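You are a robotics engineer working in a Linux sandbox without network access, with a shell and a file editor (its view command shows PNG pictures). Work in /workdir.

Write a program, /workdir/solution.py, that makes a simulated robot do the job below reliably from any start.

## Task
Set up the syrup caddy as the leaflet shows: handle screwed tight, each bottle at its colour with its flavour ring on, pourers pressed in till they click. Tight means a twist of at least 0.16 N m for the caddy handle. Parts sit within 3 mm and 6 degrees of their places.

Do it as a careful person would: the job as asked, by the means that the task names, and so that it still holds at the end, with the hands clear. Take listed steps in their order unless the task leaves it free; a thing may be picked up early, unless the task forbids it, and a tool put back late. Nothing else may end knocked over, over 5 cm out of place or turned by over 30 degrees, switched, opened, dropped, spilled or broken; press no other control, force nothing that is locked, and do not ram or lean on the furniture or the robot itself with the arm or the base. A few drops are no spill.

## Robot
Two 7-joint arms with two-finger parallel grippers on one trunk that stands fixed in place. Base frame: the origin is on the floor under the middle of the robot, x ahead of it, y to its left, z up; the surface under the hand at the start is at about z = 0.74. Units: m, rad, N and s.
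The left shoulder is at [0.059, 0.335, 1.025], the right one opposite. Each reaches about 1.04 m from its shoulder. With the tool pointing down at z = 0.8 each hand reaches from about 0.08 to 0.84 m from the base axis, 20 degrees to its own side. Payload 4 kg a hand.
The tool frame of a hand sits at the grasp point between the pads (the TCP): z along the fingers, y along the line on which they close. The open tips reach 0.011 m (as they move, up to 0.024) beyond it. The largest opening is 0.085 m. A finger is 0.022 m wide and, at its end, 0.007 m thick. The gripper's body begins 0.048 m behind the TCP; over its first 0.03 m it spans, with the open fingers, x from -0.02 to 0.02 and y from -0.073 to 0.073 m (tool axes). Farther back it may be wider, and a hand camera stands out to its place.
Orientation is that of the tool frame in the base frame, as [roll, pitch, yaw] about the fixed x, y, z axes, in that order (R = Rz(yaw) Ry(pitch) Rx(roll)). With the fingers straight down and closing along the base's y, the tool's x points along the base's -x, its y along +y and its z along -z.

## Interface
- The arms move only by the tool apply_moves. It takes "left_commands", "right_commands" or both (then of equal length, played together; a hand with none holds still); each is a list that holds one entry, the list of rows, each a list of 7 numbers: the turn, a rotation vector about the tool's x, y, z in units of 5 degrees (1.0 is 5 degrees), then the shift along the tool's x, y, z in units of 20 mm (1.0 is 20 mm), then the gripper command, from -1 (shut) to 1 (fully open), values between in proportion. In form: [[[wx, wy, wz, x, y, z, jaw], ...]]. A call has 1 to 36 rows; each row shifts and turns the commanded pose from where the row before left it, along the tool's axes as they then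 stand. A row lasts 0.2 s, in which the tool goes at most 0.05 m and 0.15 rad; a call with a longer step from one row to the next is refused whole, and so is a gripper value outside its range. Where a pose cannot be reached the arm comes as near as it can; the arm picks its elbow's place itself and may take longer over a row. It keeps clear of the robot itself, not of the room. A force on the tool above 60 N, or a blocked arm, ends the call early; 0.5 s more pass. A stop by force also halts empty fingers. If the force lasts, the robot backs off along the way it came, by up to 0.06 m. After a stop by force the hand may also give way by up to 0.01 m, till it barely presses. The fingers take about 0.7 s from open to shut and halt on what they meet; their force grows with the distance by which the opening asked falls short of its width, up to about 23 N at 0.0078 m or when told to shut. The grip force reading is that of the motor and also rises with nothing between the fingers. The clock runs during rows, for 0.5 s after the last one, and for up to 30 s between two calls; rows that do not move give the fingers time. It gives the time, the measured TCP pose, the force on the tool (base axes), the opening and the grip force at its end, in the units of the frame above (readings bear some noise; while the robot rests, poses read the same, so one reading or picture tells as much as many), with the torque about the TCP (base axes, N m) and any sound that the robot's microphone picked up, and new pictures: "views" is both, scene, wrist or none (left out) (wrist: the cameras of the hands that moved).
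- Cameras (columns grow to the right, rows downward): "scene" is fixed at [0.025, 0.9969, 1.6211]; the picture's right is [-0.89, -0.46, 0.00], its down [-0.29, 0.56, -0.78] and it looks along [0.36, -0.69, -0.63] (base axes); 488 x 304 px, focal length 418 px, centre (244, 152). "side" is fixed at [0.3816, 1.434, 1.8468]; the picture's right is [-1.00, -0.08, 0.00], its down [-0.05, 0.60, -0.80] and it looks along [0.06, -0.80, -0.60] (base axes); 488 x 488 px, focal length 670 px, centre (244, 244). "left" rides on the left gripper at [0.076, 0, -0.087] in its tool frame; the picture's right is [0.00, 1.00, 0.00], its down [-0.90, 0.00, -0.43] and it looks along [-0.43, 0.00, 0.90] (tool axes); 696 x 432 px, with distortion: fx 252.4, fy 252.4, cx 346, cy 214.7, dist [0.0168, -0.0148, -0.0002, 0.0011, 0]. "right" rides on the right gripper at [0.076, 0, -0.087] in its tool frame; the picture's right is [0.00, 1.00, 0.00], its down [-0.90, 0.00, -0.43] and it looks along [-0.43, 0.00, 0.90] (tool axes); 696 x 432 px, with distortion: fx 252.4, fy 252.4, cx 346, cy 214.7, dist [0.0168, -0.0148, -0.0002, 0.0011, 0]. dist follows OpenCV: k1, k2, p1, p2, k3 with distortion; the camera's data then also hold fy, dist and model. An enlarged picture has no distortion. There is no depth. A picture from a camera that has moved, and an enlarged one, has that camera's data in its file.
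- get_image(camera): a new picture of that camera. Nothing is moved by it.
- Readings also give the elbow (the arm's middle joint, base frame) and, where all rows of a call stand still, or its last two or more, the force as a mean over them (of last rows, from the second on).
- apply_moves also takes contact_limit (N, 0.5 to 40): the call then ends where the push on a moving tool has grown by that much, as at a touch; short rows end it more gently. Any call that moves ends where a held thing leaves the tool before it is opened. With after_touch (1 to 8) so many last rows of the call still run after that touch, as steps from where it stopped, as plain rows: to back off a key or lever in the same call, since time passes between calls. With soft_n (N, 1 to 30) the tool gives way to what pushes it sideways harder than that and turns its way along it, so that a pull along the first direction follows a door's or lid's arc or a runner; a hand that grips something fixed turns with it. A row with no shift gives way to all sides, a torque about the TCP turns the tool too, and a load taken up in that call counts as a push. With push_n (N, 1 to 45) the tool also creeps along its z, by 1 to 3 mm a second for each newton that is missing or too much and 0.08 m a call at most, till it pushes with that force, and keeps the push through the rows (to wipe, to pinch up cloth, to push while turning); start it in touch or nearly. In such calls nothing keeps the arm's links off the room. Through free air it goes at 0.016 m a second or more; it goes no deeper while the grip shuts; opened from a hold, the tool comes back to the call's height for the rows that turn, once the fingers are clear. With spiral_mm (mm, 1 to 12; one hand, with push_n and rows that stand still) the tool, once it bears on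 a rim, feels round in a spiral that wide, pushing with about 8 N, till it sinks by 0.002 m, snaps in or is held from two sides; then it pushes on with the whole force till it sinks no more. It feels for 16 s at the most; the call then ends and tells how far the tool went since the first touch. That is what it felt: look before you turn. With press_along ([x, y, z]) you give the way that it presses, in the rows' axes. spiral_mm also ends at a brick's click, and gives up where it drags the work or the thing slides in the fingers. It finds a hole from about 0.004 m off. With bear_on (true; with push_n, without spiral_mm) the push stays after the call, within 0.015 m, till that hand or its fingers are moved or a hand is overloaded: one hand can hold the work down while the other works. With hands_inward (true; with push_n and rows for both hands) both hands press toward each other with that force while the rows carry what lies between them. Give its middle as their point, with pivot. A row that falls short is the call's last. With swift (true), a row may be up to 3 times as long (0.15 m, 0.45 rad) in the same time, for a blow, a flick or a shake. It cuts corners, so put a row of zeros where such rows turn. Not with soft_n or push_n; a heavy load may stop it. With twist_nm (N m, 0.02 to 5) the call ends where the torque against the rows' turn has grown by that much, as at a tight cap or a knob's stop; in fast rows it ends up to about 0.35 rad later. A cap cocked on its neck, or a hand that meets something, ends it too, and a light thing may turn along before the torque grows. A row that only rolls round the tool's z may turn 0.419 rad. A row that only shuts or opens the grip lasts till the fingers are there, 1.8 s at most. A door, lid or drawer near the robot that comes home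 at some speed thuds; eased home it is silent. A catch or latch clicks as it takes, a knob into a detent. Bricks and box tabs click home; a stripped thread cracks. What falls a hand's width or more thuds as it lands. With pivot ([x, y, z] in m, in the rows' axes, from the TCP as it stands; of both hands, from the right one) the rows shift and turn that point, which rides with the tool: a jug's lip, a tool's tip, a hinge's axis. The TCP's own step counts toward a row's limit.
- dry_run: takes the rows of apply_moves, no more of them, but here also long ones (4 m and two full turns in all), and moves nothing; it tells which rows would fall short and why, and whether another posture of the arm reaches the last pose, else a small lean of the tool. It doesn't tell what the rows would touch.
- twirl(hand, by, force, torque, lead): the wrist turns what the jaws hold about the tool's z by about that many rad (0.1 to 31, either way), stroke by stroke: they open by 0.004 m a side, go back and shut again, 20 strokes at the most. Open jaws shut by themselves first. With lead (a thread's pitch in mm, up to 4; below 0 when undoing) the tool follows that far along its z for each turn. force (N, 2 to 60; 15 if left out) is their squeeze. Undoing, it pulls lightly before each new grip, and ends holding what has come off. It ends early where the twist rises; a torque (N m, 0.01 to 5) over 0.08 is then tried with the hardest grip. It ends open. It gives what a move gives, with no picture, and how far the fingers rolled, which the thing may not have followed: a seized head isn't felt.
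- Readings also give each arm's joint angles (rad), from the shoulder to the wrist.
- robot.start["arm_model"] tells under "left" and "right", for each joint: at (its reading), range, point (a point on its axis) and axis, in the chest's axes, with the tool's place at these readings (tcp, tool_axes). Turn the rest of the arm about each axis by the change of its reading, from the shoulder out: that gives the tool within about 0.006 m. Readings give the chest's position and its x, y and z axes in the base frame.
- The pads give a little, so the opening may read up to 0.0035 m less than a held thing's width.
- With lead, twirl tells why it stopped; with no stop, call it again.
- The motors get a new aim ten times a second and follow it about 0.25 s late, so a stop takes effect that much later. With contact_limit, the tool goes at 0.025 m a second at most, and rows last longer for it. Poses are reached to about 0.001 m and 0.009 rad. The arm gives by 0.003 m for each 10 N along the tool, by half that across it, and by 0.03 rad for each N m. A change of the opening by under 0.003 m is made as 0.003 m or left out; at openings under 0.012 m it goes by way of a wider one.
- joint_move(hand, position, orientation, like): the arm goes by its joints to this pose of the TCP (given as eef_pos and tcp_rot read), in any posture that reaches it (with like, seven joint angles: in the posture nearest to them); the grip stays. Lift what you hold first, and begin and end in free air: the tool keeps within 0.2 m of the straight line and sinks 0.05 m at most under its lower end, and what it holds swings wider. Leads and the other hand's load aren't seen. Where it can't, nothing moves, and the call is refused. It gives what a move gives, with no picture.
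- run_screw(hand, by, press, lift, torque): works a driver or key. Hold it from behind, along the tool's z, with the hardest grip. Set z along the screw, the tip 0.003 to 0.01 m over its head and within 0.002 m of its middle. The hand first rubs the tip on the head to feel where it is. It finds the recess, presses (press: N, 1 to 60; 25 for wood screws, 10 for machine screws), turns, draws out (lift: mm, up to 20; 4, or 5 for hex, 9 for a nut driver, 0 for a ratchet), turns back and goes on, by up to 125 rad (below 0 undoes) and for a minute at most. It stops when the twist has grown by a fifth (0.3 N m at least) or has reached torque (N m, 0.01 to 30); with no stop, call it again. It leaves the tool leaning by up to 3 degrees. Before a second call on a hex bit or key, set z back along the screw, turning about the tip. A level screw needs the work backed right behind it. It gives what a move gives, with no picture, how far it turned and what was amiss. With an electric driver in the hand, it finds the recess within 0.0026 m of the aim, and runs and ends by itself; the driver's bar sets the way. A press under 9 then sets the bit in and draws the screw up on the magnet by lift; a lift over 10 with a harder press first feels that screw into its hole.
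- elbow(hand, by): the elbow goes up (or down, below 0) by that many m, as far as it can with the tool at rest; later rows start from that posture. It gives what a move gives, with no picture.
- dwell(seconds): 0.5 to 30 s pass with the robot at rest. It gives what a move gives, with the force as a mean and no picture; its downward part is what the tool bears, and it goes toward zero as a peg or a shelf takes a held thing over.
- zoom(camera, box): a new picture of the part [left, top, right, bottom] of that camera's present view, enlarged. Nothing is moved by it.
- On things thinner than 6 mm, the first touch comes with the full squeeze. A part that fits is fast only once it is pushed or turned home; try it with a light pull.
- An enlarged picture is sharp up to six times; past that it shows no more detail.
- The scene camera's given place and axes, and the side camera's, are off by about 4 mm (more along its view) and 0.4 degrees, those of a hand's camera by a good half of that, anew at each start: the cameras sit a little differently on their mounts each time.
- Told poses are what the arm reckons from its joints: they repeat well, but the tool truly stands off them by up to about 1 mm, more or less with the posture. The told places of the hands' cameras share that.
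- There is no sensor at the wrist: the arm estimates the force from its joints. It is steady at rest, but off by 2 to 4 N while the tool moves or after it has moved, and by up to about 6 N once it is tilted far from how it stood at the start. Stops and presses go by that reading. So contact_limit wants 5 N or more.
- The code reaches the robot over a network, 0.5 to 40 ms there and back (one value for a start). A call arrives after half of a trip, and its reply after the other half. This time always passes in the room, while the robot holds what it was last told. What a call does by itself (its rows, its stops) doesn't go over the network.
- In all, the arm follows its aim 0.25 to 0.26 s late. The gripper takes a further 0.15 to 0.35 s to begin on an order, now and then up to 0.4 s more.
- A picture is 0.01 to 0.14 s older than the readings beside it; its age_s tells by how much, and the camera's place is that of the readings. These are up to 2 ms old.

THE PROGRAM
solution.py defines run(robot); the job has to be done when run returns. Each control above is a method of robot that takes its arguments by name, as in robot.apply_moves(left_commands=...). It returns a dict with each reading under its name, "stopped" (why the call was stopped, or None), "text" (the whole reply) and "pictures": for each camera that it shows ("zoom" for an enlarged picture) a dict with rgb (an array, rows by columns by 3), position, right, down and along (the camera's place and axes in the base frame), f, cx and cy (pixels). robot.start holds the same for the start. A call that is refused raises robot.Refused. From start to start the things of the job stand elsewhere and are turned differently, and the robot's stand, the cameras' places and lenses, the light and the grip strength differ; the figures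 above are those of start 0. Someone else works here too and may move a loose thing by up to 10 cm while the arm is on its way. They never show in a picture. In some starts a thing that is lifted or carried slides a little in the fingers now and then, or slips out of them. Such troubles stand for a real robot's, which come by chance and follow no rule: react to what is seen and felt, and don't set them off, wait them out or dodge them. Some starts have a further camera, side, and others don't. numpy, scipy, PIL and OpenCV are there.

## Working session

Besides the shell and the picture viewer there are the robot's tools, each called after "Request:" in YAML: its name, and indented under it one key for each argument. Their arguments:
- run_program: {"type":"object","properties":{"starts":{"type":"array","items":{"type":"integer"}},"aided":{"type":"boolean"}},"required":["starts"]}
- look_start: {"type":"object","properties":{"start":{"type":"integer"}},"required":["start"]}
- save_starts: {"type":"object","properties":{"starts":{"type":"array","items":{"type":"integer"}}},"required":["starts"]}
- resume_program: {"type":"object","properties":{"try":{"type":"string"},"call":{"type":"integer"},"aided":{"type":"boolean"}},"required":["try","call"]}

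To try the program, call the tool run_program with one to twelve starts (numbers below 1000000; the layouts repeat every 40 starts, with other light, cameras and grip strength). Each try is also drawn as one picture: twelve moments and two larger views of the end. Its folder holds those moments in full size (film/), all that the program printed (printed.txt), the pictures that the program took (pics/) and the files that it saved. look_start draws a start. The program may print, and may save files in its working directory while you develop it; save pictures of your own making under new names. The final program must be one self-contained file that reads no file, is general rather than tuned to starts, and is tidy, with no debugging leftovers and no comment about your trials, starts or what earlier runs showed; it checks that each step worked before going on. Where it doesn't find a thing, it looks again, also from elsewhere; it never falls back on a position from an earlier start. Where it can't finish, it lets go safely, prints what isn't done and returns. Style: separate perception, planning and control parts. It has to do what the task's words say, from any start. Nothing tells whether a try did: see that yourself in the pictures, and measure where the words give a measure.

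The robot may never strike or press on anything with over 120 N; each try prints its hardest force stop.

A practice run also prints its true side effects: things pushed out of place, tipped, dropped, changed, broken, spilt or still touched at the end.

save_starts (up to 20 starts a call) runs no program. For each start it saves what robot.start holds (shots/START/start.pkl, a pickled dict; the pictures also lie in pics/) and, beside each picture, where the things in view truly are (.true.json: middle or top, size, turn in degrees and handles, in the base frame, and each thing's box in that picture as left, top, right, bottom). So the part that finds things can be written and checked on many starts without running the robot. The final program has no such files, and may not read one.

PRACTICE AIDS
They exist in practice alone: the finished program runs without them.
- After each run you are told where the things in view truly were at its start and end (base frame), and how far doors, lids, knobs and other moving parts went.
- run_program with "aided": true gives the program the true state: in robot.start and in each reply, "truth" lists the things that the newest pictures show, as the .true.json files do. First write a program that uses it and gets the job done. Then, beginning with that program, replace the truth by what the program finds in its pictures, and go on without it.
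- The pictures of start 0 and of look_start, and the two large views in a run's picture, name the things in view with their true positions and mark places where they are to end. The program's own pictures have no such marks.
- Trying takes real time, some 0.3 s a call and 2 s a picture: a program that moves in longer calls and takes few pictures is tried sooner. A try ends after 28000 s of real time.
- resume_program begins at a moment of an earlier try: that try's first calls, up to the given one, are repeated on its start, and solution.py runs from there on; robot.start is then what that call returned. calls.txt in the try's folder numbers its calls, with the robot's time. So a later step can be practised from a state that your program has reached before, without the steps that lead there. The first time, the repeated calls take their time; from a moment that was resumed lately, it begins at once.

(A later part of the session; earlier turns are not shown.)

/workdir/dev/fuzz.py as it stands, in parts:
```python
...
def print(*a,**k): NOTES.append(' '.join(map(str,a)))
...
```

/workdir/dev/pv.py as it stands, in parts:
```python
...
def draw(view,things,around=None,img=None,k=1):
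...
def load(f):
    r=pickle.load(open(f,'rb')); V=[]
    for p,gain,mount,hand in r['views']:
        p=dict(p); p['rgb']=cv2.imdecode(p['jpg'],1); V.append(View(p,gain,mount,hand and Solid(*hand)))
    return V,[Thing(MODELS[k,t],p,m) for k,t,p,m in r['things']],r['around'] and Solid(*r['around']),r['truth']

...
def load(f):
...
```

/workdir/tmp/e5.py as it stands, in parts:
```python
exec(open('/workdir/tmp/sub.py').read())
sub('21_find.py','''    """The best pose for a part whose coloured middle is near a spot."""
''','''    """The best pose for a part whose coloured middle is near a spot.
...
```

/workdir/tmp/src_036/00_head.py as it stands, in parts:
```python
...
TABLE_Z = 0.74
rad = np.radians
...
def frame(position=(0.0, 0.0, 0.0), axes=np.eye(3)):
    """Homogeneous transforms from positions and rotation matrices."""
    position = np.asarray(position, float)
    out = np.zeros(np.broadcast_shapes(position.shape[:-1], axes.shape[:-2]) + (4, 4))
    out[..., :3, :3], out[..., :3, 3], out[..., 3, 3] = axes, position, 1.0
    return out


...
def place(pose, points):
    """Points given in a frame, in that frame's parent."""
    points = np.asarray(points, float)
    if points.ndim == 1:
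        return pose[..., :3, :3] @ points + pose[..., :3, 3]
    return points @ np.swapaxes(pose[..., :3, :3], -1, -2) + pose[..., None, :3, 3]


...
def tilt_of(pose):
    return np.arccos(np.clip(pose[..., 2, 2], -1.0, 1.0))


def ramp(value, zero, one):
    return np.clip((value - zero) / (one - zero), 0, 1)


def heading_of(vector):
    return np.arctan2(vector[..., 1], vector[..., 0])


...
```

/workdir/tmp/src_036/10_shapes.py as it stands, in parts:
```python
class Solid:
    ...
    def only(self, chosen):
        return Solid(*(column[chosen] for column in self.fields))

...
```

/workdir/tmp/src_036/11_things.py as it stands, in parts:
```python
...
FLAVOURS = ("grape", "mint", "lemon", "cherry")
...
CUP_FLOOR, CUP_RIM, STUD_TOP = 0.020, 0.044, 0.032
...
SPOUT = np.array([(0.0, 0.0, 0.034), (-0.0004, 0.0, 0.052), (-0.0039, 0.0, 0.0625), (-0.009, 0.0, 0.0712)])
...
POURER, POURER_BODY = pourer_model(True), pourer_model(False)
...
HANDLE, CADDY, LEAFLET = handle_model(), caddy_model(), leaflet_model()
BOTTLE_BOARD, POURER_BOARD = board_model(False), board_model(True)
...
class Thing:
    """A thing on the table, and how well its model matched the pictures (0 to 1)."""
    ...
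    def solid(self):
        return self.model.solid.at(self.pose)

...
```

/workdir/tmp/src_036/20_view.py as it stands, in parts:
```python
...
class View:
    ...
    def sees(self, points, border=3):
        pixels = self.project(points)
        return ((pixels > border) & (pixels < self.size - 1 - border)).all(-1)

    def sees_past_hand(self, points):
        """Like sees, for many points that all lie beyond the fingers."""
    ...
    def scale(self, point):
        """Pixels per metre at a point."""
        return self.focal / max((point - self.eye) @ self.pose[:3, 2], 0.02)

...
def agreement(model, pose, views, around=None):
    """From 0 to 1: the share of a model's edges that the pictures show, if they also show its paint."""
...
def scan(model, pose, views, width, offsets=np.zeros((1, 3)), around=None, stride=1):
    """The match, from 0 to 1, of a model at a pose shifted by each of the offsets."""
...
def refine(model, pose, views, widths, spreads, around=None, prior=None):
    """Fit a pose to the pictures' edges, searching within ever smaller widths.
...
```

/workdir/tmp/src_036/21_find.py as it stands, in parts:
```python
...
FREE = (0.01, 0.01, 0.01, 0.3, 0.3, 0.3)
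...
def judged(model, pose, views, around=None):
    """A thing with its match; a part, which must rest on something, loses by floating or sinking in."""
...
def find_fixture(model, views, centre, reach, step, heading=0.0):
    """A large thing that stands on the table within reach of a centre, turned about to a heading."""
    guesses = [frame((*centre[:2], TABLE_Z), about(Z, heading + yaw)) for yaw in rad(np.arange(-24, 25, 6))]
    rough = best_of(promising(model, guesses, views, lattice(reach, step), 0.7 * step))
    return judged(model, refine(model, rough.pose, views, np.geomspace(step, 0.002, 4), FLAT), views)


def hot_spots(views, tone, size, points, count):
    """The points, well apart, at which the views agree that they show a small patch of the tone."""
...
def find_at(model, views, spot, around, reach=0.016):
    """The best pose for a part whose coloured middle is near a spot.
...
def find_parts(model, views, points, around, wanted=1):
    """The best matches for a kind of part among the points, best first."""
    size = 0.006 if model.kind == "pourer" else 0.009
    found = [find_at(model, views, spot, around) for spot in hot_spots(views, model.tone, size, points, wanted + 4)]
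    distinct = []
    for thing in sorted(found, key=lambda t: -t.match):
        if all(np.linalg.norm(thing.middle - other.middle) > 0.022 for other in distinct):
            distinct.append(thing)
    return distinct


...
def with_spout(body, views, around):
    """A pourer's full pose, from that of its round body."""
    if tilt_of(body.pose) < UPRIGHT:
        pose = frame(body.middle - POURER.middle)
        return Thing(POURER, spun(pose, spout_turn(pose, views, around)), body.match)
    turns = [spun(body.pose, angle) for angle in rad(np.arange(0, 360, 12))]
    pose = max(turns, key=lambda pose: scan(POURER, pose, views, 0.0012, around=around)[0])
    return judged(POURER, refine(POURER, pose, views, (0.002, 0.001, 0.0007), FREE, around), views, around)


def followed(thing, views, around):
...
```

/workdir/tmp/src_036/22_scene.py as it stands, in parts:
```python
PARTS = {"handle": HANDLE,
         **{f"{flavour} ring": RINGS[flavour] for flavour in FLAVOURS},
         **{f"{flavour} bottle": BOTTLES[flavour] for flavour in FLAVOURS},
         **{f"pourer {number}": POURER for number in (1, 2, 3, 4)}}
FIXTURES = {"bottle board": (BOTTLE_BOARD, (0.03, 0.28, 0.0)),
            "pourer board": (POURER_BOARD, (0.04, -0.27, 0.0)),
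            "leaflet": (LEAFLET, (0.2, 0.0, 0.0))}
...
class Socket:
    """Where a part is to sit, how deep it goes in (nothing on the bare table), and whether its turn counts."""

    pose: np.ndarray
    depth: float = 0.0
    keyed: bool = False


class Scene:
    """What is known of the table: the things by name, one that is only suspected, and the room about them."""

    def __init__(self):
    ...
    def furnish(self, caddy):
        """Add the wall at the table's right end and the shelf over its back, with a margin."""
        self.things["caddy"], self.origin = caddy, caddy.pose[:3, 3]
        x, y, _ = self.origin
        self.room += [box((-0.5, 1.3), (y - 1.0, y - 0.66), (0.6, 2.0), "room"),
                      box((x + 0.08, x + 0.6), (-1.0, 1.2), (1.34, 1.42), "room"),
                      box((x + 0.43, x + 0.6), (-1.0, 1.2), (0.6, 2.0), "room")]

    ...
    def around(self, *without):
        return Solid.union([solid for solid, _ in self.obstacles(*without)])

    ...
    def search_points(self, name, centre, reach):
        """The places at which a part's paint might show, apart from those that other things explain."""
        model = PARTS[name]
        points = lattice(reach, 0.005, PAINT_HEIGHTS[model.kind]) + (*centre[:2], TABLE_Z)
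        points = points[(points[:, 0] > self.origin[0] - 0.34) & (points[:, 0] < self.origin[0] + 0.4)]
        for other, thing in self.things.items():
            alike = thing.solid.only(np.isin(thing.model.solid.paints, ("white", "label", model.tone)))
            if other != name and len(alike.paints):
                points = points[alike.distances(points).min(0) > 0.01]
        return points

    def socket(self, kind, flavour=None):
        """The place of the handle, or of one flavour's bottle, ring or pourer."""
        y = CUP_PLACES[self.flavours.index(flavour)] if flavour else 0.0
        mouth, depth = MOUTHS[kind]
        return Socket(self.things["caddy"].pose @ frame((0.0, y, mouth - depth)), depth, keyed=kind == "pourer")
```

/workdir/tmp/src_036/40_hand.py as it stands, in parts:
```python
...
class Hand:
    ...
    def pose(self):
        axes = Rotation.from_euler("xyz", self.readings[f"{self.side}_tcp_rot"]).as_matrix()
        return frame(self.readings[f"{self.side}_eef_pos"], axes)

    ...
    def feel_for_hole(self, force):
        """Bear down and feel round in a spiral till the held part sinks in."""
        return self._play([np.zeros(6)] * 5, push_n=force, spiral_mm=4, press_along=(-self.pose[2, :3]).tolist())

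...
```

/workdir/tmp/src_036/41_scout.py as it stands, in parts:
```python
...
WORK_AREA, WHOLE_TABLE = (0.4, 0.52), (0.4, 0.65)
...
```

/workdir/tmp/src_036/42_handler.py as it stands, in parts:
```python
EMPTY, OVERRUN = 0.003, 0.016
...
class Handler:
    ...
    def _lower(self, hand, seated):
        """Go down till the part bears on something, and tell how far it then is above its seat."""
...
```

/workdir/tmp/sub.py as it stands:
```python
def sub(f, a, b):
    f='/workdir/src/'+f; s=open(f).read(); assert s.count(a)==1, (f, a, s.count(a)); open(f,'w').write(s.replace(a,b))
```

```bash
cd /workdir && cat src/42_handler.py src/50_job.py
```

```text
EMPTY, OVERRUN = 0.003, 0.016
ENOUGH_OUTLINE = 50


def seating_pose(tool, in_hand, socket):
    """The tool pose, near the given one, that puts a held part on its socket's seat."""
    axes = (tool @ in_hand)[:3, :3]
    axes = swing_to(axes[:, 2], socket.pose[:3, 2]) @ axes
    if socket.keyed and abs(heading_of(socket.pose[:3, :3].T @ axes[:, 0])) < rad(12):
        axes = socket.pose[:3, :3]
    return frame(socket.pose[:3, 3], axes) @ inverse(in_hand)


class Handler:
    """Picks parts up and puts them down, looking and feeling at each stage."""

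    def __init__(self, hands, scene, planner, mover, scout):
        self.hands, self.scene, self.planner, self.mover, self.scout = hands, scene, planner, mover, scout

    def check_hold(self, hand):
        """A part that has left the fingers is noted as being on the table under them."""
        load = hand.load
        if hand.width < EMPTY:
            below = np.r_[place(hand.pose @ load.in_hand, load.model.middle)[:2], TABLE_Z]
            self.scene.things[load.name], hand.load = Thing(load.model, frame(below)), None
            raise Trouble(f"the {load.name} slipped out of the fingers")

    def glance(self, hand, name):
        """A part as it shows from where the hand is, or None if its place is out of view."""
        believed = self.scene.things[name]
        view = hand.close_view(place(believed.pose, believed.model.hull), 0.012)
        views = facing([view], believed.model, believed.pose)
        return followed(believed, views, self.scene.around(name)) if views else None

    def _keep_sight(self, hand, name):
        found = self.glance(hand, name)
        if found and found.match < GLIMPSED:
            raise Trouble(f"the {name} is no longer where it was")
        if found:
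            self.scene.update(name, found)

    def _reach(self, name, visit, opening):
        """Go to a part, see that it is still there, and lower the fingers to it."""
        hand, grip = self.hands[visit.side], visit.grip
        planned = place(self.scene.things[name].pose, grip.height * Z)
        self.mover.withdraw(hand)
        hand.set_opening(opening)
        self.mover.go(hand, visit.outer, visit.joints)
        if gap(visit.outer, visit.pose)[0] > visit.rise + 0.02:
            self._keep_sight(hand, name)
        hand.slide(shifted(visit.pose, visit.rise * Z), limit=TOUCH + 2)
        self._keep_sight(hand, name)
        pose = shifted(visit.pose, place(self.scene.things[name].pose, grip.height * Z) - planned)
        hand.slide(shifted(pose, visit.rise * Z), tolerance=0.001)
        hand.slide(pose, 0.005, TOUCH, tolerance=0.001)
        return hand

    def shove(self, name):
        """Push a part that cannot be grasped where it lies a little way toward the open."""
        plan = self.planner.shoving(name)
        if plan:
            visit, push = plan
            hand = self._reach(name, visit, 0.0)
            start, thing = hand.pose, self.scene.things[name]
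            hand.push(shifted(start, push), 0.003, TOUCH)
            way = hand.pose[:3, 3] - start[:3, 3]
            thing.pose = shifted(thing.pose, way)
            hand.slide(shifted(hand.pose, visit.rise * Z - 0.2 * way), 0.01)

    def take_hold(self, name, visit):
        """Shut the fingers on a part, and check that they have met it."""
        grip = visit.grip
        hand = self._reach(name, visit, grip.width + JAW_PLAY)
        hand.set_opening(0.0)
        if not grip.fits(hand.width):
            hand.set_opening(grip.width + JAW_PLAY)
            raise Trouble(f"the fingers missed the {name}")
        return hand

    def pick(self, name, visit):
        """Take hold of a part and lift it; the shutting fingers have centred it between them."""
        hand = self.take_hold(name, visit)
        thing = self.scene.things.pop(name)
        in_hand = inverse(hand.pose) @ thing.pose
        held_at = place(in_hand, visit.grip.height * Z) * (1, 0, 1)
        axes = swing_to(in_hand[:3, 2], unit(in_hand[:3, 2] * (1, 0, 1))) @ in_hand[:3, :3]
        hand.load = Load(name, thing.model, visit.grip, frame(held_at - visit.grip.height * axes[:, 2], axes))
        hand.slide(shifted(hand.pose, visit.rise * Z), 0.01)
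        self._sight_load(hand)
        return hand

    def release(self, hand, grip, rise):
        hand.set_opening(grip.width + JAW_PLAY)
        hand.slide(shifted(hand.pose, rise * Z), 0.01)

    def let_go(self, hand, rise):
        """Leave the held part where it is and rise from it."""
        load, hand.load = hand.load, None
        self.scene.things[load.name] = Thing(load.model, hand.pose @ load.in_hand)
        self.release(hand, load.grip, rise)

    def _sight_load(self, hand):
        """Measure how the part lies in the fingers."""
        self.check_hold(hand)
        load = hand.load
        view = hand.close_view(place(hand.pose @ load.in_hand, load.model.hull), 0.012)
        self.check_hold(hand)
        if load.model is POURER and 0.002 < COLLAR - hand.width < COLLAR_GIVE:
            view = view.widened(hand.pose, COLLAR, hand.width)
        in_hand, match = fit_held(load.model, load.in_hand, hand.pose, view, self.scene.around())
        if match > GLIMPSED:
            load.in_hand = in_hand

    def _sight_past_load(self, hand, name):
        """A thing as it shows past the laden fingers, how much of its outline they leave free, and the eye."""
        thing, load = self.scene.things[name], hand.load
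        view = hand.close_view(place(thing.pose, thing.model.skin), 0.004)
        around = Solid.union([self.scene.around(name), load.model.solid.at(hand.pose @ load.in_hand)])
        return followed(thing, [view], around), Probes(thing.model, thing.pose, view, around).weight.sum(), view.eye

    def _sight_caddy(self, hand, socket):
        """Measure where the caddy stands from where the laden hand is; false if it does not show there.

        Where it is hidden, the part on it next to the socket tells its place across the line of sight.
        """
        caddy, shown, _ = self._sight_past_load(hand, "caddy")
        if shown < ENOUGH_OUTLINE:
            name = self.scene.rider_near(socket.pose[:3, 3])
            if not name:
                return False
            rider, _, eye = self._sight_past_load(hand, name)
            across = unit(np.cross(Z, rider.middle - eye))
            shift = across * (across @ (rider.middle - self.scene.things[name].middle))
            caddy = Thing(CADDY, shifted(self.scene.things["caddy"].pose, shift), rider.match)
        if caddy.match > SEEN:
            self.scene.update("caddy", caddy)
        return caddy.match > SEEN

    def _lower(self, hand, seated):
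        """Go down till the part bears on something, and tell how far it then is above its seat."""
        for _ in range(3):
            start = hand.pose[2, 3]
            hand.push(shifted(hand.pose, (seated[2, 3] - OVERRUN - start) * Z), 0.002, TOUCH)
            if hand.pose[2, 3] - seated[2, 3] < 0.004 or start - hand.pose[2, 3] < 0.001:
                break
        self.check_hold(hand)
        return hand.pose[2, 3] - seated[2, 3]

    def _insert(self, hand, socket):
        """Line the part up over its socket and lower it onto the seat, feeling for the hole if need be.

        A pourer is then pressed, and is only seated if it clicks.
        """
        seated, clicks = seating_pose(hand.pose, hand.load.in_hand, socket), hand.clicks
        hand.slide(shifted(seated, (socket.depth + 0.006) * Z), 0.005, TOUCH, tolerance=0.0007)
        left = self._lower(hand, seated)
        if left > 0.6 * socket.depth > 0:
            hand.feel_for_hole(9)
            left = self._lower(hand, seated)
        bears = 0.003 - OVERRUN < left < 0.6 * socket.depth
        if bears and socket.keyed:
            self.press(hand)
        return hand.clicks > clicks if socket.keyed else bears or not socket.depth

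    def _seat(self, hand, visit, find_socket, wary):
        """Close in on a socket and seat the part; false where what is seen calls for a new plan."""
        for tries in range(4):
            self._sight_load(hand)
            if find_socket().depth and not hand.load.grip.fits(hand.width):
                raise Trouble(f"the {hand.load.name} has slid in the fingers")
            if find_socket().depth and not self._sight_caddy(hand, find_socket()) and wary:
                self.mover.withdraw(hand)
                self.scout.look_at_caddy()
                return False
            seated = seating_pose(visit.pose, hand.load.in_hand, find_socket())
            if np.greater(gap(seated, visit.pose), (0.015, rad(15))).any():
                return False
            if not tries:
                hand.slide(shifted(seated, visit.rise * Z), 0.01, TOUCH + 2)
            elif self._insert(hand, find_socket()):
                return True
            else:
                hand.slide(shifted(hand.pose, (seated[2, 3] + visit.rise - hand.pose[2, 3]) * Z), 0.01)
        raise Trouble(f"the {hand.load.name} would not go in")

    def put(self, hand, find_socket):
        """Carry the held part to a socket and seat it there; the fingers stay shut."""
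        for plans in range(5):
            visit = self.planner.placing(hand.side, hand.load, find_socket(), hand.joints)
            if not visit:
                break
            self.mover.go(hand, visit.outer, visit.joints)
            if self._seat(hand, visit, find_socket, wary=plans < 2):
                return visit
        raise Trouble(f"no way was found to put the {hand.load.name} in its place")

    def press(self, hand):
        hand.push(shifted(hand.pose, -0.025 * Z), 0.0007, PRESS)

    def back_off(self, hand):
        """Open fingers that carry nothing, and rise a little, feeling the way."""
        if not hand.load and not hand.opening:
            hand.set_opening(min(hand.width + JAW_PLAY, FULL_OPENING))
        self.mover.rise(hand)
        if hand.load:
            self.check_hold(hand)

    def set_down(self, hand):
        """Leave a held part safely on the bare table."""
        if not hand.load:
            return
        name = hand.load.name
        for lying in (True, False) if hand.load.model.kind in ("handle", "pourer") else (False, True):
            for socket in self.planner.free_spots(name, hand.pose[:3, 3], lying):
                if hand.load and self.planner.placing(hand.side, hand.load, socket, hand.joints):
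                    with contextlib.suppress(Trouble):
                        self.let_go(hand, self.put(hand, lambda: socket).rise + 0.02)
        if hand.load:
            self._set_down_anyhow(hand)

    def _set_down_anyhow(self, hand):
        """Lower a part over a bare spot with the fingers pointing down, however it hangs in them."""
        load = hand.load
        with contextlib.suppress(Trouble):
            self.mover.park(hand)
            for socket in self.planner.free_spots(load.name, hand.pose[:3, 3], True)[:1]:
                way = place(socket.pose, load.model.middle) - place(hand.pose @ load.in_hand, load.model.middle)
                hand.slide(shifted(hand.pose, way * (1, 1, 0)), limit=TOUCH + 2)
        hand.push(shifted(hand.pose, (TABLE_Z - hand.pose[2, 3]) * Z), 0.01, TOUCH)
        self.let_go(hand, 0.05)


# ======================================================================================
# The job
# ======================================================================================

TRIES = 6
OFF_SEAT, ON_SEAT, SPOUT_TOLERANCE = 0.007, 0.002, rad(2.5)
RUN_DOWN_TORQUE, TIGHT_TORQUE = 0.12, 0.32


def seat_error(thing, socket):
    """How far a part is beside its seat and above it, or endless values if it leans."""
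    offset = thing.pose[:3, 3] - socket.pose[:3, 3]
    return (np.linalg.norm(offset[:2]), abs(offset[2])) if tilt_of(thing.pose) < rad(8) else (np.inf, np.inf)


def spout_error(thing, socket):
    """The angle by which a part has to be turned on its seat."""
    return socket.keyed * wrapped(heading_of(socket.pose[:3, 0]) - heading_of(thing.pose[:3, 0]))


class Job:
    """The leaflet's steps in their order, each checked and tried again where it failed."""

    def __init__(self, robot):
        readings, start = dict(robot.start), robot.start
        chest = frame(start["chest position"], np.array(start["chest axes"]).T)
        self.hands = {side: Hand(robot, readings, side) for side in SIDES}
        self.scene = Scene()
        self.planner = Planner({side: Arm(start["arm_model"][side], chest) for side in SIDES}, self.scene)
        self.mover = Mover(self.hands, self.planner)
        self.scout = Scout(self.hands, self.scene, self.planner, self.mover)
        self.handler = Handler(self.hands, self.scene, self.planner, self.mover, self.scout)
        self.start_pictures = start["pictures"]
        self.fast, self.pourers, self.done = set(), {}, set()

    def open_steps(self):
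        """The steps that are not done yet; the inner cups come before the outer ones."""
        order = [self.scene.flavours[cup] for cup in (1, 2, 0, 3)]
        steps = [("handle", None), *itertools.product(("bottle", "ring", "pourer"), order)]
        return [step for step in steps if step not in self.done]

    def do(self):
        for hand in self.hands.values():
            hand.calibrate()
        self.scout.take_stock([hand.view_of(self.start_pictures[side]) for side, hand in self.hands.items()])
        for name in [name for name in PARTS if name in self.scene.things and self.scene.against_caddy(name)]:
            self._persist(self._move_off, name)
        self._work_through()
        for _ in range(2):
            self._review()
            if not self.open_steps():
                break
            self._work_through()

    def _work_through(self):
        for kind, flavour in self.open_steps():
            before = {"ring": "bottle", "pourer": "ring"}.get(kind)
            if (not before or (before, flavour) in self.done) and self._persist(self._advance, kind, flavour):
                self.done.add((kind, flavour))

    def _review(self):
        """Look over the whole caddy; steps whose parts do not show in their places are opened again."""
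        views = self.scout.look_at_caddy()
        for kind, flavour in list(self.done):
            name, socket = self._name(kind, flavour), self.scene.socket(kind, flavour)
            found = followed(self.scene.things[name], views, self.scene.around(name))
            if (found.match < GLIMPSED or max(seat_error(found, socket)) > OFF_SEAT
                    or abs(spout_error(found, socket)) > SPOUT_TOLERANCE):
                self.done.remove((kind, flavour))

    def _persist(self, attempt, *arguments):
        """Repeat an attempt till it finds nothing more to do, or has failed too often; true in the first case."""
        failures, finished = 0, False
        for _ in range(2 * TRIES):
            try:
                finished = attempt(*arguments)
            except Trouble as trouble:
                print(f"Setback: {trouble}")
                failures += TRIES if isinstance(trouble, Missing) else 1
                self.planner.variety = 0.4 * failures
                self.make_safe()
            if finished or failures >= TRIES:
                break
        self.planner.variety = 0.0
        return finished

    def _move_off(self, name):
        """Move a part away from the caddy while no bottle bars the way to it; true once it lies clear."""
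        self.scout.locate(name)
        if self.scene.against_caddy(name):
            self._bring(name, None)
            return False
        return True

    def _name(self, kind, flavour):
        """The part for a step; the pourers are all alike, and the standing, near ones go first."""
        if kind != "pourer":
            return f"{flavour} {kind}" if flavour else kind
        if flavour not in self.pourers:
            free = [name for name in PARTS if PARTS[name] is POURER and name not in self.pourers.values()]
            self.pourers[flavour] = min(free, key=lambda name: (
                (tilt_of(self.scene.things[name].pose) > rad(20), self.scene.things[name].pose[0, 3])
                if name in self.scene.things else (2, 0.0)))
        return self.pourers[flavour]

    def _advance(self, kind, flavour):
        """Look at a part and do the next thing that it needs; true once it needs nothing."""
        name, find_socket = self._name(kind, flavour), functools.partial(self.scene.socket, kind, flavour)
        thing = self.scout.locate(name, mounted=name in self.fast)
        pose, (beside, above) = thing.pose, seat_error(thing, find_socket())
        if above < OFF_SEAT < beside < 0.11:
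            self.scout.look_at_caddy()
            thing.pose = pose
        if max(seat_error(thing, find_socket())) < OFF_SEAT:
            proud = (name not in self.fast) * (pose[2, 3] - find_socket().pose[2, 3])
            thing.pose = spun(shifted(find_socket().pose, proud * Z), -spout_error(thing, find_socket()))
        elif name in self.fast:
            raise Trouble(f"the {name} is fast but not in its place")
        action = self._need(name, find_socket())
        if action:
            hand = action(name, find_socket)
            return not self._need(name, find_socket()) and self._shows_seated(hand, name, find_socket())
        return True

    def _need(self, name, socket):
        """What is to be done next with a part, as far as it is known, or None."""
        thing = self.scene.things[name]
        if name not in self.fast:
            if max(seat_error(thing, socket)) > OFF_SEAT:
                return self._bring
            return {"handle": self._screw_tight, "pourer": self._finish_pourer}.get(thing.model.kind)
        return self._finish_pourer if abs(spout_error(thing, socket)) > SPOUT_TOLERANCE else None

    def _shows_seated(self, hand, name, socket):
        """Whether one picture shows a part right on its seat; it takes two to tell a spout's turn."""
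        self.scene.things[name].pose = socket.pose
        found = not socket.keyed and self.handler.glance(hand, name)
        return bool(found) and found.match > SEEN and max(seat_error(found, socket)) < ON_SEAT

    def _bring(self, name, find_socket):
        """Take a part to its socket, if it has one and can go there, or else to a free spot for a better grasp."""
        thing = self.scene.things[name]
        plan = find_socket and self.planner.transfer(name, [find_socket()])
        for lying in (True,) if thing.model.kind in ("handle", "pourer") else (False, True):
            plan = plan or self.planner.transfer(name, self.planner.free_spots(name, thing.middle, lying))
        if not plan:
            self.handler.shove(name)
            raise Trouble(f"no grasp was found for the {name} where it lay")
        visit, socket = plan
        hand = self.handler.pick(name, visit)
        with self._listening(hand, name):
            visit = self.handler.put(hand, find_socket if socket.depth else lambda: socket)
            self.handler.let_go(hand, visit.rise)
        return hand

    @contextlib.contextmanager
    def _listening(self, hand, name):
        """A pourer that is heard to click while the hand works on it is fast."""
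        clicks = hand.clicks
        try:
            yield
        finally:
            if hand.clicks > clicks and PARTS[name] is POURER:
                self.fast.add(name)

    def _take_from_above(self, name, angle):
        plan = self.planner.twisting(name, angle)
        if not plan:
            raise Trouble(f"the {name} cannot be reached from above")
        return self.handler.take_hold(name, plan[0]), *plan

    def _screw_tight(self, name, _):
        """Run the handle down till it has stopped twice, then twist it till the torque is felt."""
        hand, visit, _ = self._take_from_above(name, 0.0)
        runs = (hand.run_down(RUN_DOWN_TORQUE)["stopped"] for _ in range(6))
        if len(list(itertools.islice(filter(None, runs), 2))) == 2:
            hand.set_opening(0.0)
            if any([hand.twist(TIGHT_TORQUE) for _ in range(2)]):
                self.fast.add(name)
        self.handler.release(hand, visit.grip, 0.04)
        return hand

    def _finish_pourer(self, name, find_socket):
        """Turn the spout toward the labels, and press the pourer in if it has not clicked."""
        hand, visit, angle = self._take_from_above(name, spout_error(self.scene.things[name], find_socket()))
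        thing = self.scene.things[name]
        axis = frame(thing.pose[:3, 3])
        with self._listening(hand, name):
            for part in np.diff(np.linspace(0, angle, 2 + int(abs(angle) / 0.5))):
                motion = spun(axis, part) @ inverse(axis)
                hand.slide(motion @ hand.pose)
                thing.pose = motion @ thing.pose
            if name not in self.fast:
                self.handler.press(hand)
            self.handler.release(hand, visit.grip, visit.rise)
        return hand

    def make_safe(self):
        """Back off, put down what is held, and bring the open hands into free air."""
        for hand in self.hands.values():
            for measure in (self.handler.back_off, self.handler.set_down, self.mover.withdraw):
                with contextlib.suppress(Trouble):
                    measure(hand)

    def finish(self):
        self.make_safe()
        for hand in self.hands.values():
            with contextlib.suppress(Trouble):
                self.mover.park(hand)
        undone = [f"{flavour or 'caddy'} {kind}" for kind, flavour in self.open_steps()]
        print("Not done: " + ", ".join(undone) if undone else "The caddy is set up.")


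def run(robot):
    job = Job(robot)
    try:
        job.do()
    except Trouble as trouble:
        print(trouble)
    finally:
        job.finish()
```

```bash
cd /workdir && export OMP_NUM_THREADS=1 OPENBLAS_NUM_THREADS=1 && cat > tmp/t84.py <<'EOF'
exec(open('/workdir/dev/pv.py').read())
V,T,A,tr=load('/workdir/runs/036_start216/fits/022_survey.pkl')
print(len(V),[(t.model.kind,t.middle) for t in T])
p=np.array([0.782,-0.173,0.765])
sc=Scene(); caddy=find_fixture(CADDY,V,(0.58,0.1),(0.03,0.03),0.008); sc.furnish(caddy)
for name,(model,offset) in FIXTURES.items():
    sc.things[name]=find_fixture(model,V,sc.origin+offset,(0.08,0.1),0.01); print(name,sc.things[name].middle,sc.things[name].match,np.degrees(heading_of(sc.things[name].pose[:3,0])))
for name in PARTS:
    if PARTS[name] is POURER: continue
    pts=sc.search_points(name,sc.origin,WORK_AREA)
    f=find_parts(PARTS[name],V,pts,sc.around(name),1)
    sc.things[name]=f[0]
pts=sc.search_points('pourer 1',sc.origin,WORK_AREA)
print('near',np.sort(np.linalg.norm(pts-p,axis=1))[:3])
for s in hot_spots(V,'black',0.006,pts,16):
    t=find_at(POURER_BODY,V,s,sc.around('pourer 1')); print(s,t.middle,round(t.match,2),np.degrees(tilt_of(t.pose)).round())
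t=find_at(POURER_BODY,V,p,sc.around('pourer 1')); print('direct',t.middle,t.match,np.degrees(tilt_of(t.pose)))
pickle.dump({k:(v.pose,v.match) for k,v in sc.things.items()},open('/workdir/tmp/s216.pkl','wb'))
EOF
python3 tmp/t84.py; grep -n "leaflet" runs/036_start216/log.txt | head -5; grep -n "LEAFLET\|def .*leaflet" -A6 src/11_things.py | head -60
```

```text
8 []
bottle board [0.6372 0.3599 0.7395] 0.9007765204531375 5.896177676626968
pourer board [ 0.6112 -0.2051  0.7394] 0.7855295027416104 -20.275845616052813
leaflet [0.822  0.0972 0.74  ] 0.9664681333794889 1.057885990591439
near [0.0024 0.0039 0.004 ]
[ 0.7735 -0.2314  0.753 ] [ 0.7729 -0.2346  0.7539] 0.82 118.0
[ 0.5535 -0.1514  0.764 ] [ 0.544  -0.154   0.7556] 0.5 116.0
[ 0.5985 -0.3214  0.753 ] [ 0.599  -0.3235  0.7621] 0.82 1.0
[ 0.7485 -0.2314  0.775 ] [ 0.7641 -0.2334  0.7545] 0.41 90.0
[ 0.6985 -0.1114  0.753 ] [ 0.7006 -0.1091  0.7611] 0.58 2.0
[ 0.5635 -0.2714  0.764 ] [ 0.5623 -0.2756  0.7548] 0.39 96.0
[0.6735 0.2936 0.753 ] [0.6746 0.287  0.7704] 0.15 3.0
[0.4935 0.4736 0.775 ] [0.4941 0.4829 0.7725] 0.05 1.0
[ 0.7835 -0.1764  0.753 ] [ 0.7838 -0.1754  0.7616] 0.47 2.0
[ 0.5935 -0.2964  0.775 ] [ 0.5985 -0.3134  0.7726] 0.36 0.0
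[0.7185 0.3086 0.775 ] [0.7163 0.3234 0.7715] 0.04 3.0
[0.5835 0.0286 0.775 ] [0.5908 0.0237 0.7725] 0.07 74.0
[0.6335 0.3636 0.753 ] [0.638  0.3559 0.7553] 0.06 66.0
[ 0.5185 -0.2114  0.764 ] [ 0.5162 -0.2193  0.7632] 0.12 6.0
[0.6585 0.2736 0.775 ] [0.6747 0.2872 0.7707] 0.15 2.0
direct [ 0.7839 -0.1758  0.7617] 0.4826008715796937 2.2448890988869645
63:    leaflet leaflet/whi m0.97 [0.822  0.0972 0.74  ] t0 h1
82:def leaflet_model():
83-    """Its frame is at the middle of its lower edge; it leans back on a prop."""
84-    sheet = box((0.0, 0.002), (-0.21, 0.21), (0.0, 0.297), "white").at(frame(axes=about(Y, rad(27))))
85-    return Model("leaflet", [sheet, box((0.02, 0.19), (-0.21, 0.21), (0.0, 0.03), "white", "none")], "white", 0.012)
86-
87-
88-BOTTLES = {flavour: bottle_model(flavour) for flavour in FLAVOURS}
--
92:HANDLE, CADDY, LEAFLET = handle_model(), caddy_model(), leaflet_model()
93-BOTTLE_BOARD, POURER_BOARD = board_model(False), board_model(True)
94-
95-
96-@dataclass(eq=False)
97-class Thing:
98-    """A thing on the table, and how well its model matched the pictures (0 to 1)."""
```

```bash
cd /workdir && export OMP_NUM_THREADS=1 OPENBLAS_NUM_THREADS=1 && cat src/11_things.py | sed -n 1,95p && cat > tmp/t85.py <<'EOF'
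exec(open('/workdir/dev/pv.py').read())
V,T,A,tr=load('/workdir/runs/036_start216/fits/022_survey.pkl')
S=pickle.load(open('/workdir/tmp/s216.pkl','rb'))
p=np.array([0.782,-0.173,0.765])
t=find_at(POURER_BODY,V,p,Scene().around())
print(t.middle,t.match)
th=[(POURER_BOARD,S['pourer board'][0]),(LEAFLET,S['leaflet'][0]),(POURER_BODY,t.pose)]
ims=[]
for i,v in enumerate(V):
    if v.sees(p):
        print(i,v.sees_past_hand(p[None]),v.scale(p), agreement(POURER_BODY,t.pose,[v],None)); ims.append(draw(v,th))
cv2.imwrite('/workdir/tmp/v.png',np.vstack([np.hstack(ims[:2]),np.hstack((ims+ims)[2:4])]))
for x in tr or []: print(x['name'],x['centre'])
EOF
python3 tmp/t85.py
```

```text
# ======================================================================================
# The things of the job (lengths in m; a part's frame is at its foot, z along its axis)
# ======================================================================================

FLAVOURS = ("grape", "mint", "lemon", "cherry")
CUP_PLACES = (0.096, 0.040, -0.040, -0.096)
CUP_FLOOR, CUP_RIM, STUD_TOP = 0.020, 0.044, 0.032
BOTTLE_TOP, RING_SEAT, STEM = 0.116, 0.0825, 0.017
COLLAR, COLLAR_GIVE, HANDLE_HEAD = 0.0296, 0.008, 0.031
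BOARD_TOP, BOARD_HALVES = 0.011, (0.1, 0.105)
HOLDERS = [(0.055, y) for y in (-0.081, -0.027, 0.027, 0.081)]
SPOUT = np.array([(0.0, 0.0, 0.034), (-0.0004, 0.0, 0.052), (-0.0039, 0.0, 0.0625), (-0.009, 0.0, 0.0712)])


def bottle_model(flavour):
    blocks = [cone(0.0, 0.0785, 0.022, "glass", "sides"),
              cone(0.0785, RING_SEAT, (0.022, 0.0135), "glass", "none"),
              cone(RING_SEAT, BOTTLE_TOP - 0.001, 0.0123, "glass", "sides", bore=0.0085),
              cone(BOTTLE_TOP - 0.001, BOTTLE_TOP, (0.0123, 0.0115), "glass", "top", bore=0.0085),
              cone(0.0028, 0.079, 0.0198, "syrup"),
              cone(0.066, 0.0775, 0.0218, "syrup", "none"),
              cone(0.0265, 0.0677, 0.0223, flavour, "sides"),
              cone(0.0282, 0.0292, 0.0224, flavour, "line"),
              cone(0.0650, 0.0660, 0.0224, flavour, "line")]
    return Model("bottle", blocks, flavour, 0.003, 0.0471)


def ring_model(flavour):
    """The bore widens at the underside."""
    blocks = [cone(0.0, 0.0048, 0.0205, flavour, "foot", 0.0195), cone(0.0048, 0.015, 0.0205, flavour, "upper", 0.013)]
    return Model("ring", blocks, flavour, 0.0025, 0.0075)


def spout_end():
    """The bent part of a pourer's spout; its mouth counts double in a fit."""
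    mouth = rod(SPOUT[3] - 1e-5 * unit(SPOUT[3] - SPOUT[2]), SPOUT[3], 0.0026, "steel", "top")
    return [rod(SPOUT[1], SPOUT[2], (0.0036, 0.003), "steel", "sides"),
            rod(SPOUT[2], SPOUT[3], (0.003, 0.0026), "steel", "sides"), mouth, mouth]


def pourer_model(with_end):
    body = [cone(0.0, 0.0014, (0.0063, 0.0077), "black"),
            cone(0.0014, STEM, 0.0077, "black", "sides"),
            cone(STEM, 0.0272, COLLAR / 2, "black"),
            cone(0.0272, 0.029, (COLLAR / 2, 0.0122), "black", "sides"),
            cone(0.029, 0.034, (0.012, 0.0042), "steel"),
            rod(SPOUT[0], SPOUT[1], (0.0042, 0.0036), "steel", "sides")]
    return Model("pourer", body + spout_end() * with_end, "black", 0.002, 0.022)


def handle_model():
    """The foot counts threefold in a fit: it is small, and it is what has to meet the stud."""
    foot, head = cone(0.0, 0.0105, 0.011, "steel"), HANDLE_HEAD / 2
    blocks = [cone(0.0105, 0.015, (0.011, 0.007), "steel", "sides"),
              cone(0.015, 0.126, 0.005, "steel", "sides"),
              cone(0.126, 0.132, (0.011, head), "brown", "sides"),
              cone(0.132, 0.153, head, "brown", "sides"),
              cone(0.153, 0.160, (head, 0.011), "brown")]
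    return Model("handle", [foot] * 3 + blocks, "brown", 0.003, 0.143)


def caddy_model():
    """Its frame is on the table under the stud; the labels lie toward -x."""
    blocks = [box((-0.05, 0.036), (-0.126, 0.126), (0.0, 0.0185), "wood"),
              cone(0.0185, STUD_TOP, 0.003, "steel")]
    for y in CUP_PLACES:
        blocks += [cone(0.0185, CUP_RIM, 0.0256, "steel", "none", 0.0228, (0.0, y)),
                   cone(CUP_RIM, CUP_RIM + 0.0001, 0.0248, "steel", "line", 0.0245, (0.0, y)),
                   box((-0.045, -0.030), (y - 0.0237, y + 0.0237), (0.0185, 0.0187), "label")]
    return Model("caddy", blocks, "label", 0.005, 0.03)


def board_model(with_holders):
    fittings = [cone(BOARD_TOP, 0.029, 0.0125, "tan", bore=0.0085, at=at) for at in HOLDERS]
    fittings = fittings if with_holders else [cone(BOARD_TOP, 0.025, 0.0025, "steel", "none")]
    plank = box(*np.outer(BOARD_HALVES, (-1, 1)), (0.0, BOARD_TOP), "wood")
    return Model("board", [plank] + fittings, "wood", 0.008)


def leaflet_model():
    """Its frame is at the middle of its lower edge; it leans back on a prop."""
    sheet = box((0.0, 0.002), (-0.21, 0.21), (0.0, 0.297), "white").at(frame(axes=about(Y, rad(27))))
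    return Model("leaflet", [sheet, box((0.02, 0.19), (-0.21, 0.21), (0.0, 0.03), "white", "none")], "white", 0.012)


BOTTLES = {flavour: bottle_model(flavour) for flavour in FLAVOURS}
RINGS = {flavour: ring_model(flavour) for flavour in FLAVOURS}
POURER, POURER_BODY = pourer_model(True), pourer_model(False)
SPOUT_END = Model("spout", spout_end(), "black", 0.001, 0.06)
HANDLE, CADDY, LEAFLET = handle_model(), caddy_model(), leaflet_model()
BOTTLE_BOARD, POURER_BOARD = board_model(False), board_model(True)


[ 0.7839 -0.1758  0.7617] 0.4826008715796937
5 [ True] 881.1610475575712 0.4831438993560547
6 [ True] 969.1462266144131 0.44241583928405515
7 [False] 854.9781885028203 0.4354477830093684
grape syrup bottle [0.683, 0.294, 0.809]
grape flavour ring [0.552, -0.153, 0.758]
mint syrup bottle [0.47, 0.515, 0.762]
mint flavour ring [0.562, -0.271, 0.758]
lemon syrup bottle [0.687, 0.432, 0.809]
lemon flavour ring [0.618, -0.119, 0.758]
cherry syrup bottle [0.481, 0.339, 0.798]
cherry flavour ring [0.517, -0.212, 0.758]
caddy handle [0.636, 0.36, 0.831]
pourer [0.699, -0.106, 0.776]
pourer [0.783, -0.237, 0.75]
pourer [0.782, -0.173, 0.776]
pourer [0.598, -0.322, 0.776]
pourer board [0.61, -0.203, 0.754]
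bottle board [0.636, 0.36, 0.752]
```

View /workdir/tmp/v.png

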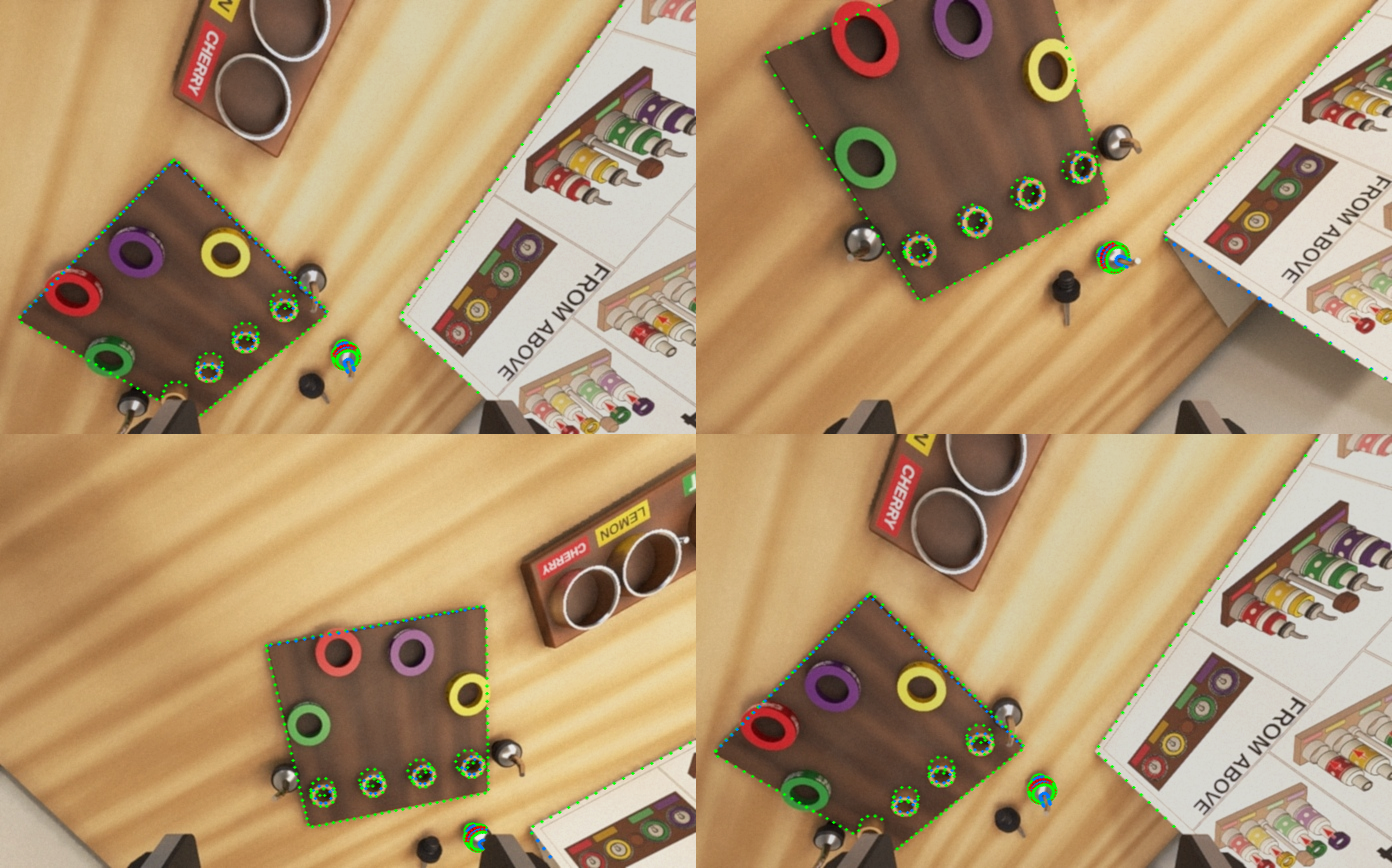

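```bash
cd /workdir && export OMP_NUM_THREADS=1 OPENBLAS_NUM_THREADS=1 && cat > tmp/e40.py <<'EOF'
exec(open('/workdir/tmp/sub.py').read())
sub('21_find.py','''    size = 0.006 if model.kind == "pourer" else 0.009
    found = [find_at(model, views, spot, around) for spot in hot_spots(views, model.tone, size, points, wanted + 4)]
''','''    size, count = (0.006, 2 * wanted + 8) if model.kind == "pourer" else (0.009, wanted + 4)
    found = [find_at(model, views, spot, around) for spot in hot_spots(views, model.tone, size, points, count)]
''')
sub('21_find.py','''    pose = max(turns, key=lambda pose: scan(POURER, pose, views, 0.0012, around=around)[0])
    return judged(POURER, refine(POURER, pose, views, (0.002, 0.001, 0.0007), FREE, around), views, around)
''','''    pose = max(turns, key=lambda pose: scan(POURER, pose, views, 0.0012, around=around)[0]
               - ramp(TABLE_Z - place(pose, SPOUT[-1])[2], 0.001, 0.01))
    return Thing(POURER, refine(POURER, pose, views, (0.002, 0.001, 0.0007), FREE, around), body.match)
''')
sub('22_scene.py','''        for other, thing in self.things.items():
            alike = thing.solid.only(np.isin(thing.model.solid.paints, ("white", "label", model.tone)))
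''','''        lookalikes = ("white", "label", model.tone) + FLAVOURS * (model is POURER)
        for other, thing in self.things.items():
            alike = thing.solid.only(np.isin(thing.model.solid.paints, lookalikes))
''')
sub('22_scene.py','''    """Where a part is to sit, how deep it goes in (nothing on the bare table), and whether its turn counts."""

    pose: np.ndarray
    depth: float = 0.0
    keyed: bool = False
''','''    """Where a part is to sit, how deep it goes in (nothing on the bare table), and whether its turn counts.

    The thread is that last bit of the depth which the part goes only by being screwed.
    """

    pose: np.ndarray
    depth: float = 0.0
    keyed: bool = False
    thread: float = 0.0
''')
sub('22_scene.py','''        return Socket(self.things["caddy"].pose @ frame((0.0, y, mouth - depth)), depth, keyed=kind == "pourer")
''','''        return Socket(self.things["caddy"].pose @ frame((0.0, y, mouth - depth)), depth,
                      keyed=kind == "pourer", thread=THREAD * (kind == "handle"))
''')
sub('11_things.py','''CUP_FLOOR, CUP_RIM, STUD_TOP = 0.020, 0.044, 0.032
''','''CUP_FLOOR, CUP_RIM, STUD_TOP, THREAD = 0.020, 0.044, 0.032, 0.004
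''')
sub('42_handler.py','''        left = self._lower(hand, seated)
        if left > 0.6 * socket.depth > 0:
            hand.feel_for_hole(9)
            left = self._lower(hand, seated)
        bears = 0.003 - OVERRUN < left < 0.6 * socket.depth
''','''        left, entered = self._lower(hand, seated), 0.6 * socket.depth + 0.4 * socket.thread
        if left > entered > 0:
            hand.feel_for_hole(9)
            left = self._lower(hand, seated)
        bears = 0.003 - OVERRUN < left < entered
''')
sub('50_job.py','''    return (np.linalg.norm(offset[:2]), abs(offset[2])) if tilt_of(thing.pose) < rad(8) else (np.inf, np.inf)
''','''    above = abs(offset[2] - np.clip(offset[2], 0.0, socket.thread))
    return (np.linalg.norm(offset[:2]), above) if tilt_of(thing.pose) < rad(8) else (np.inf, np.inf)
''')
EOF
python3 tmp/e40.py && python3 tmp/t84.py && cat tmp/t81.py && python3 tmp/t81.py; awk 'length>120' src/*.py
```

```text
8 []
bottle board [0.6372 0.3599 0.7395] 0.9007765204531375 5.896177676626968
pourer board [ 0.6112 -0.2051  0.7394] 0.7855295027416104 -20.275845616052813
leaflet [0.822  0.0972 0.74  ] 0.9664681333794889 1.057885990591439
near [0.0024 0.0039 0.004 ]
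[ 0.7735 -0.2314  0.753 ] [ 0.7729 -0.2346  0.7539] 0.82 118.0
[ 0.5535 -0.1514  0.764 ] [ 0.544  -0.154   0.7556] 0.5 116.0
[ 0.5985 -0.3214  0.753 ] [ 0.599  -0.3235  0.7621] 0.82 1.0
[ 0.7485 -0.2314  0.775 ] [ 0.7641 -0.2334  0.7545] 0.41 90.0
[ 0.6985 -0.1114  0.753 ] [ 0.7006 -0.1091  0.7611] 0.58 2.0
[ 0.5635 -0.2714  0.764 ] [ 0.5623 -0.2756  0.7548] 0.39 96.0
[0.6735 0.2936 0.753 ] [0.6746 0.287  0.7704] 0.15 3.0
[0.4935 0.4736 0.775 ] [0.4941 0.4829 0.7725] 0.05 1.0
[ 0.7835 -0.1764  0.753 ] [ 0.7838 -0.1754  0.7616] 0.47 2.0
[ 0.5935 -0.2964  0.775 ] [ 0.5985 -0.3134  0.7726] 0.36 0.0
[0.7185 0.3086 0.775 ] [0.7163 0.3234 0.7715] 0.04 3.0
[0.5835 0.0286 0.775 ] [0.5908 0.0237 0.7725] 0.07 74.0
[0.6335 0.3636 0.753 ] [0.638  0.3559 0.7553] 0.06 66.0
[ 0.5185 -0.2114  0.764 ] [ 0.5162 -0.2193  0.7632] 0.12 6.0
[0.6585 0.2736 0.775 ] [0.6747 0.2872 0.7707] 0.15 2.0
direct [ 0.7839 -0.1758  0.7617] 0.4826008715796937 2.2448890988869645
exec(open('/workdir/dev/pv.py').read())
rows=[]
for n in ('428','465','036'):
    V,T,A,tr=load(f'/workdir/runs/036_start222/fits/{n}_refound.pkl')
    b=Thing(POURER_BODY,T[1].pose,T[1].match); l=levelled(b,TABLE_Z,V,A); r=with_spout(l,V,A)
    cl=lambda t:A.distances(place(t.pose,t.model.skin)).min()
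    print(n,'body %.2f clr %.4f t%.0f'%(b.match,cl(b),np.degrees(tilt_of(b.pose))),'spout %.2f agree %.2f clr %.4f'%(r.match,agreement(POURER,r.pose,V,A),cl(r)),'spout end',place(r.pose,SPOUT[3]))
    rows.append(np.hstack([cv2.resize(draw(v,[(r.model,r.pose)],A),(480,298)) for v in V[:2]]))
cv2.imwrite('/workdir/tmp/v.png',np.vstack(rows))
428 body 0.88 clr 0.0005 t115 spout 0.88 agree 0.79 clr -0.0016 spout end [ 0.8231 -0.1792  0.7409]
465 body 0.89 clr -0.0014 t116 spout 0.89 agree 0.87 clr -0.0022 spout end [ 0.8222 -0.1748  0.7417]
036 body 0.86 clr -0.0012 t107 spout 0.86 agree 0.83 clr -0.0014 spout end [ 0.8229 -0.1771  0.7466]
```

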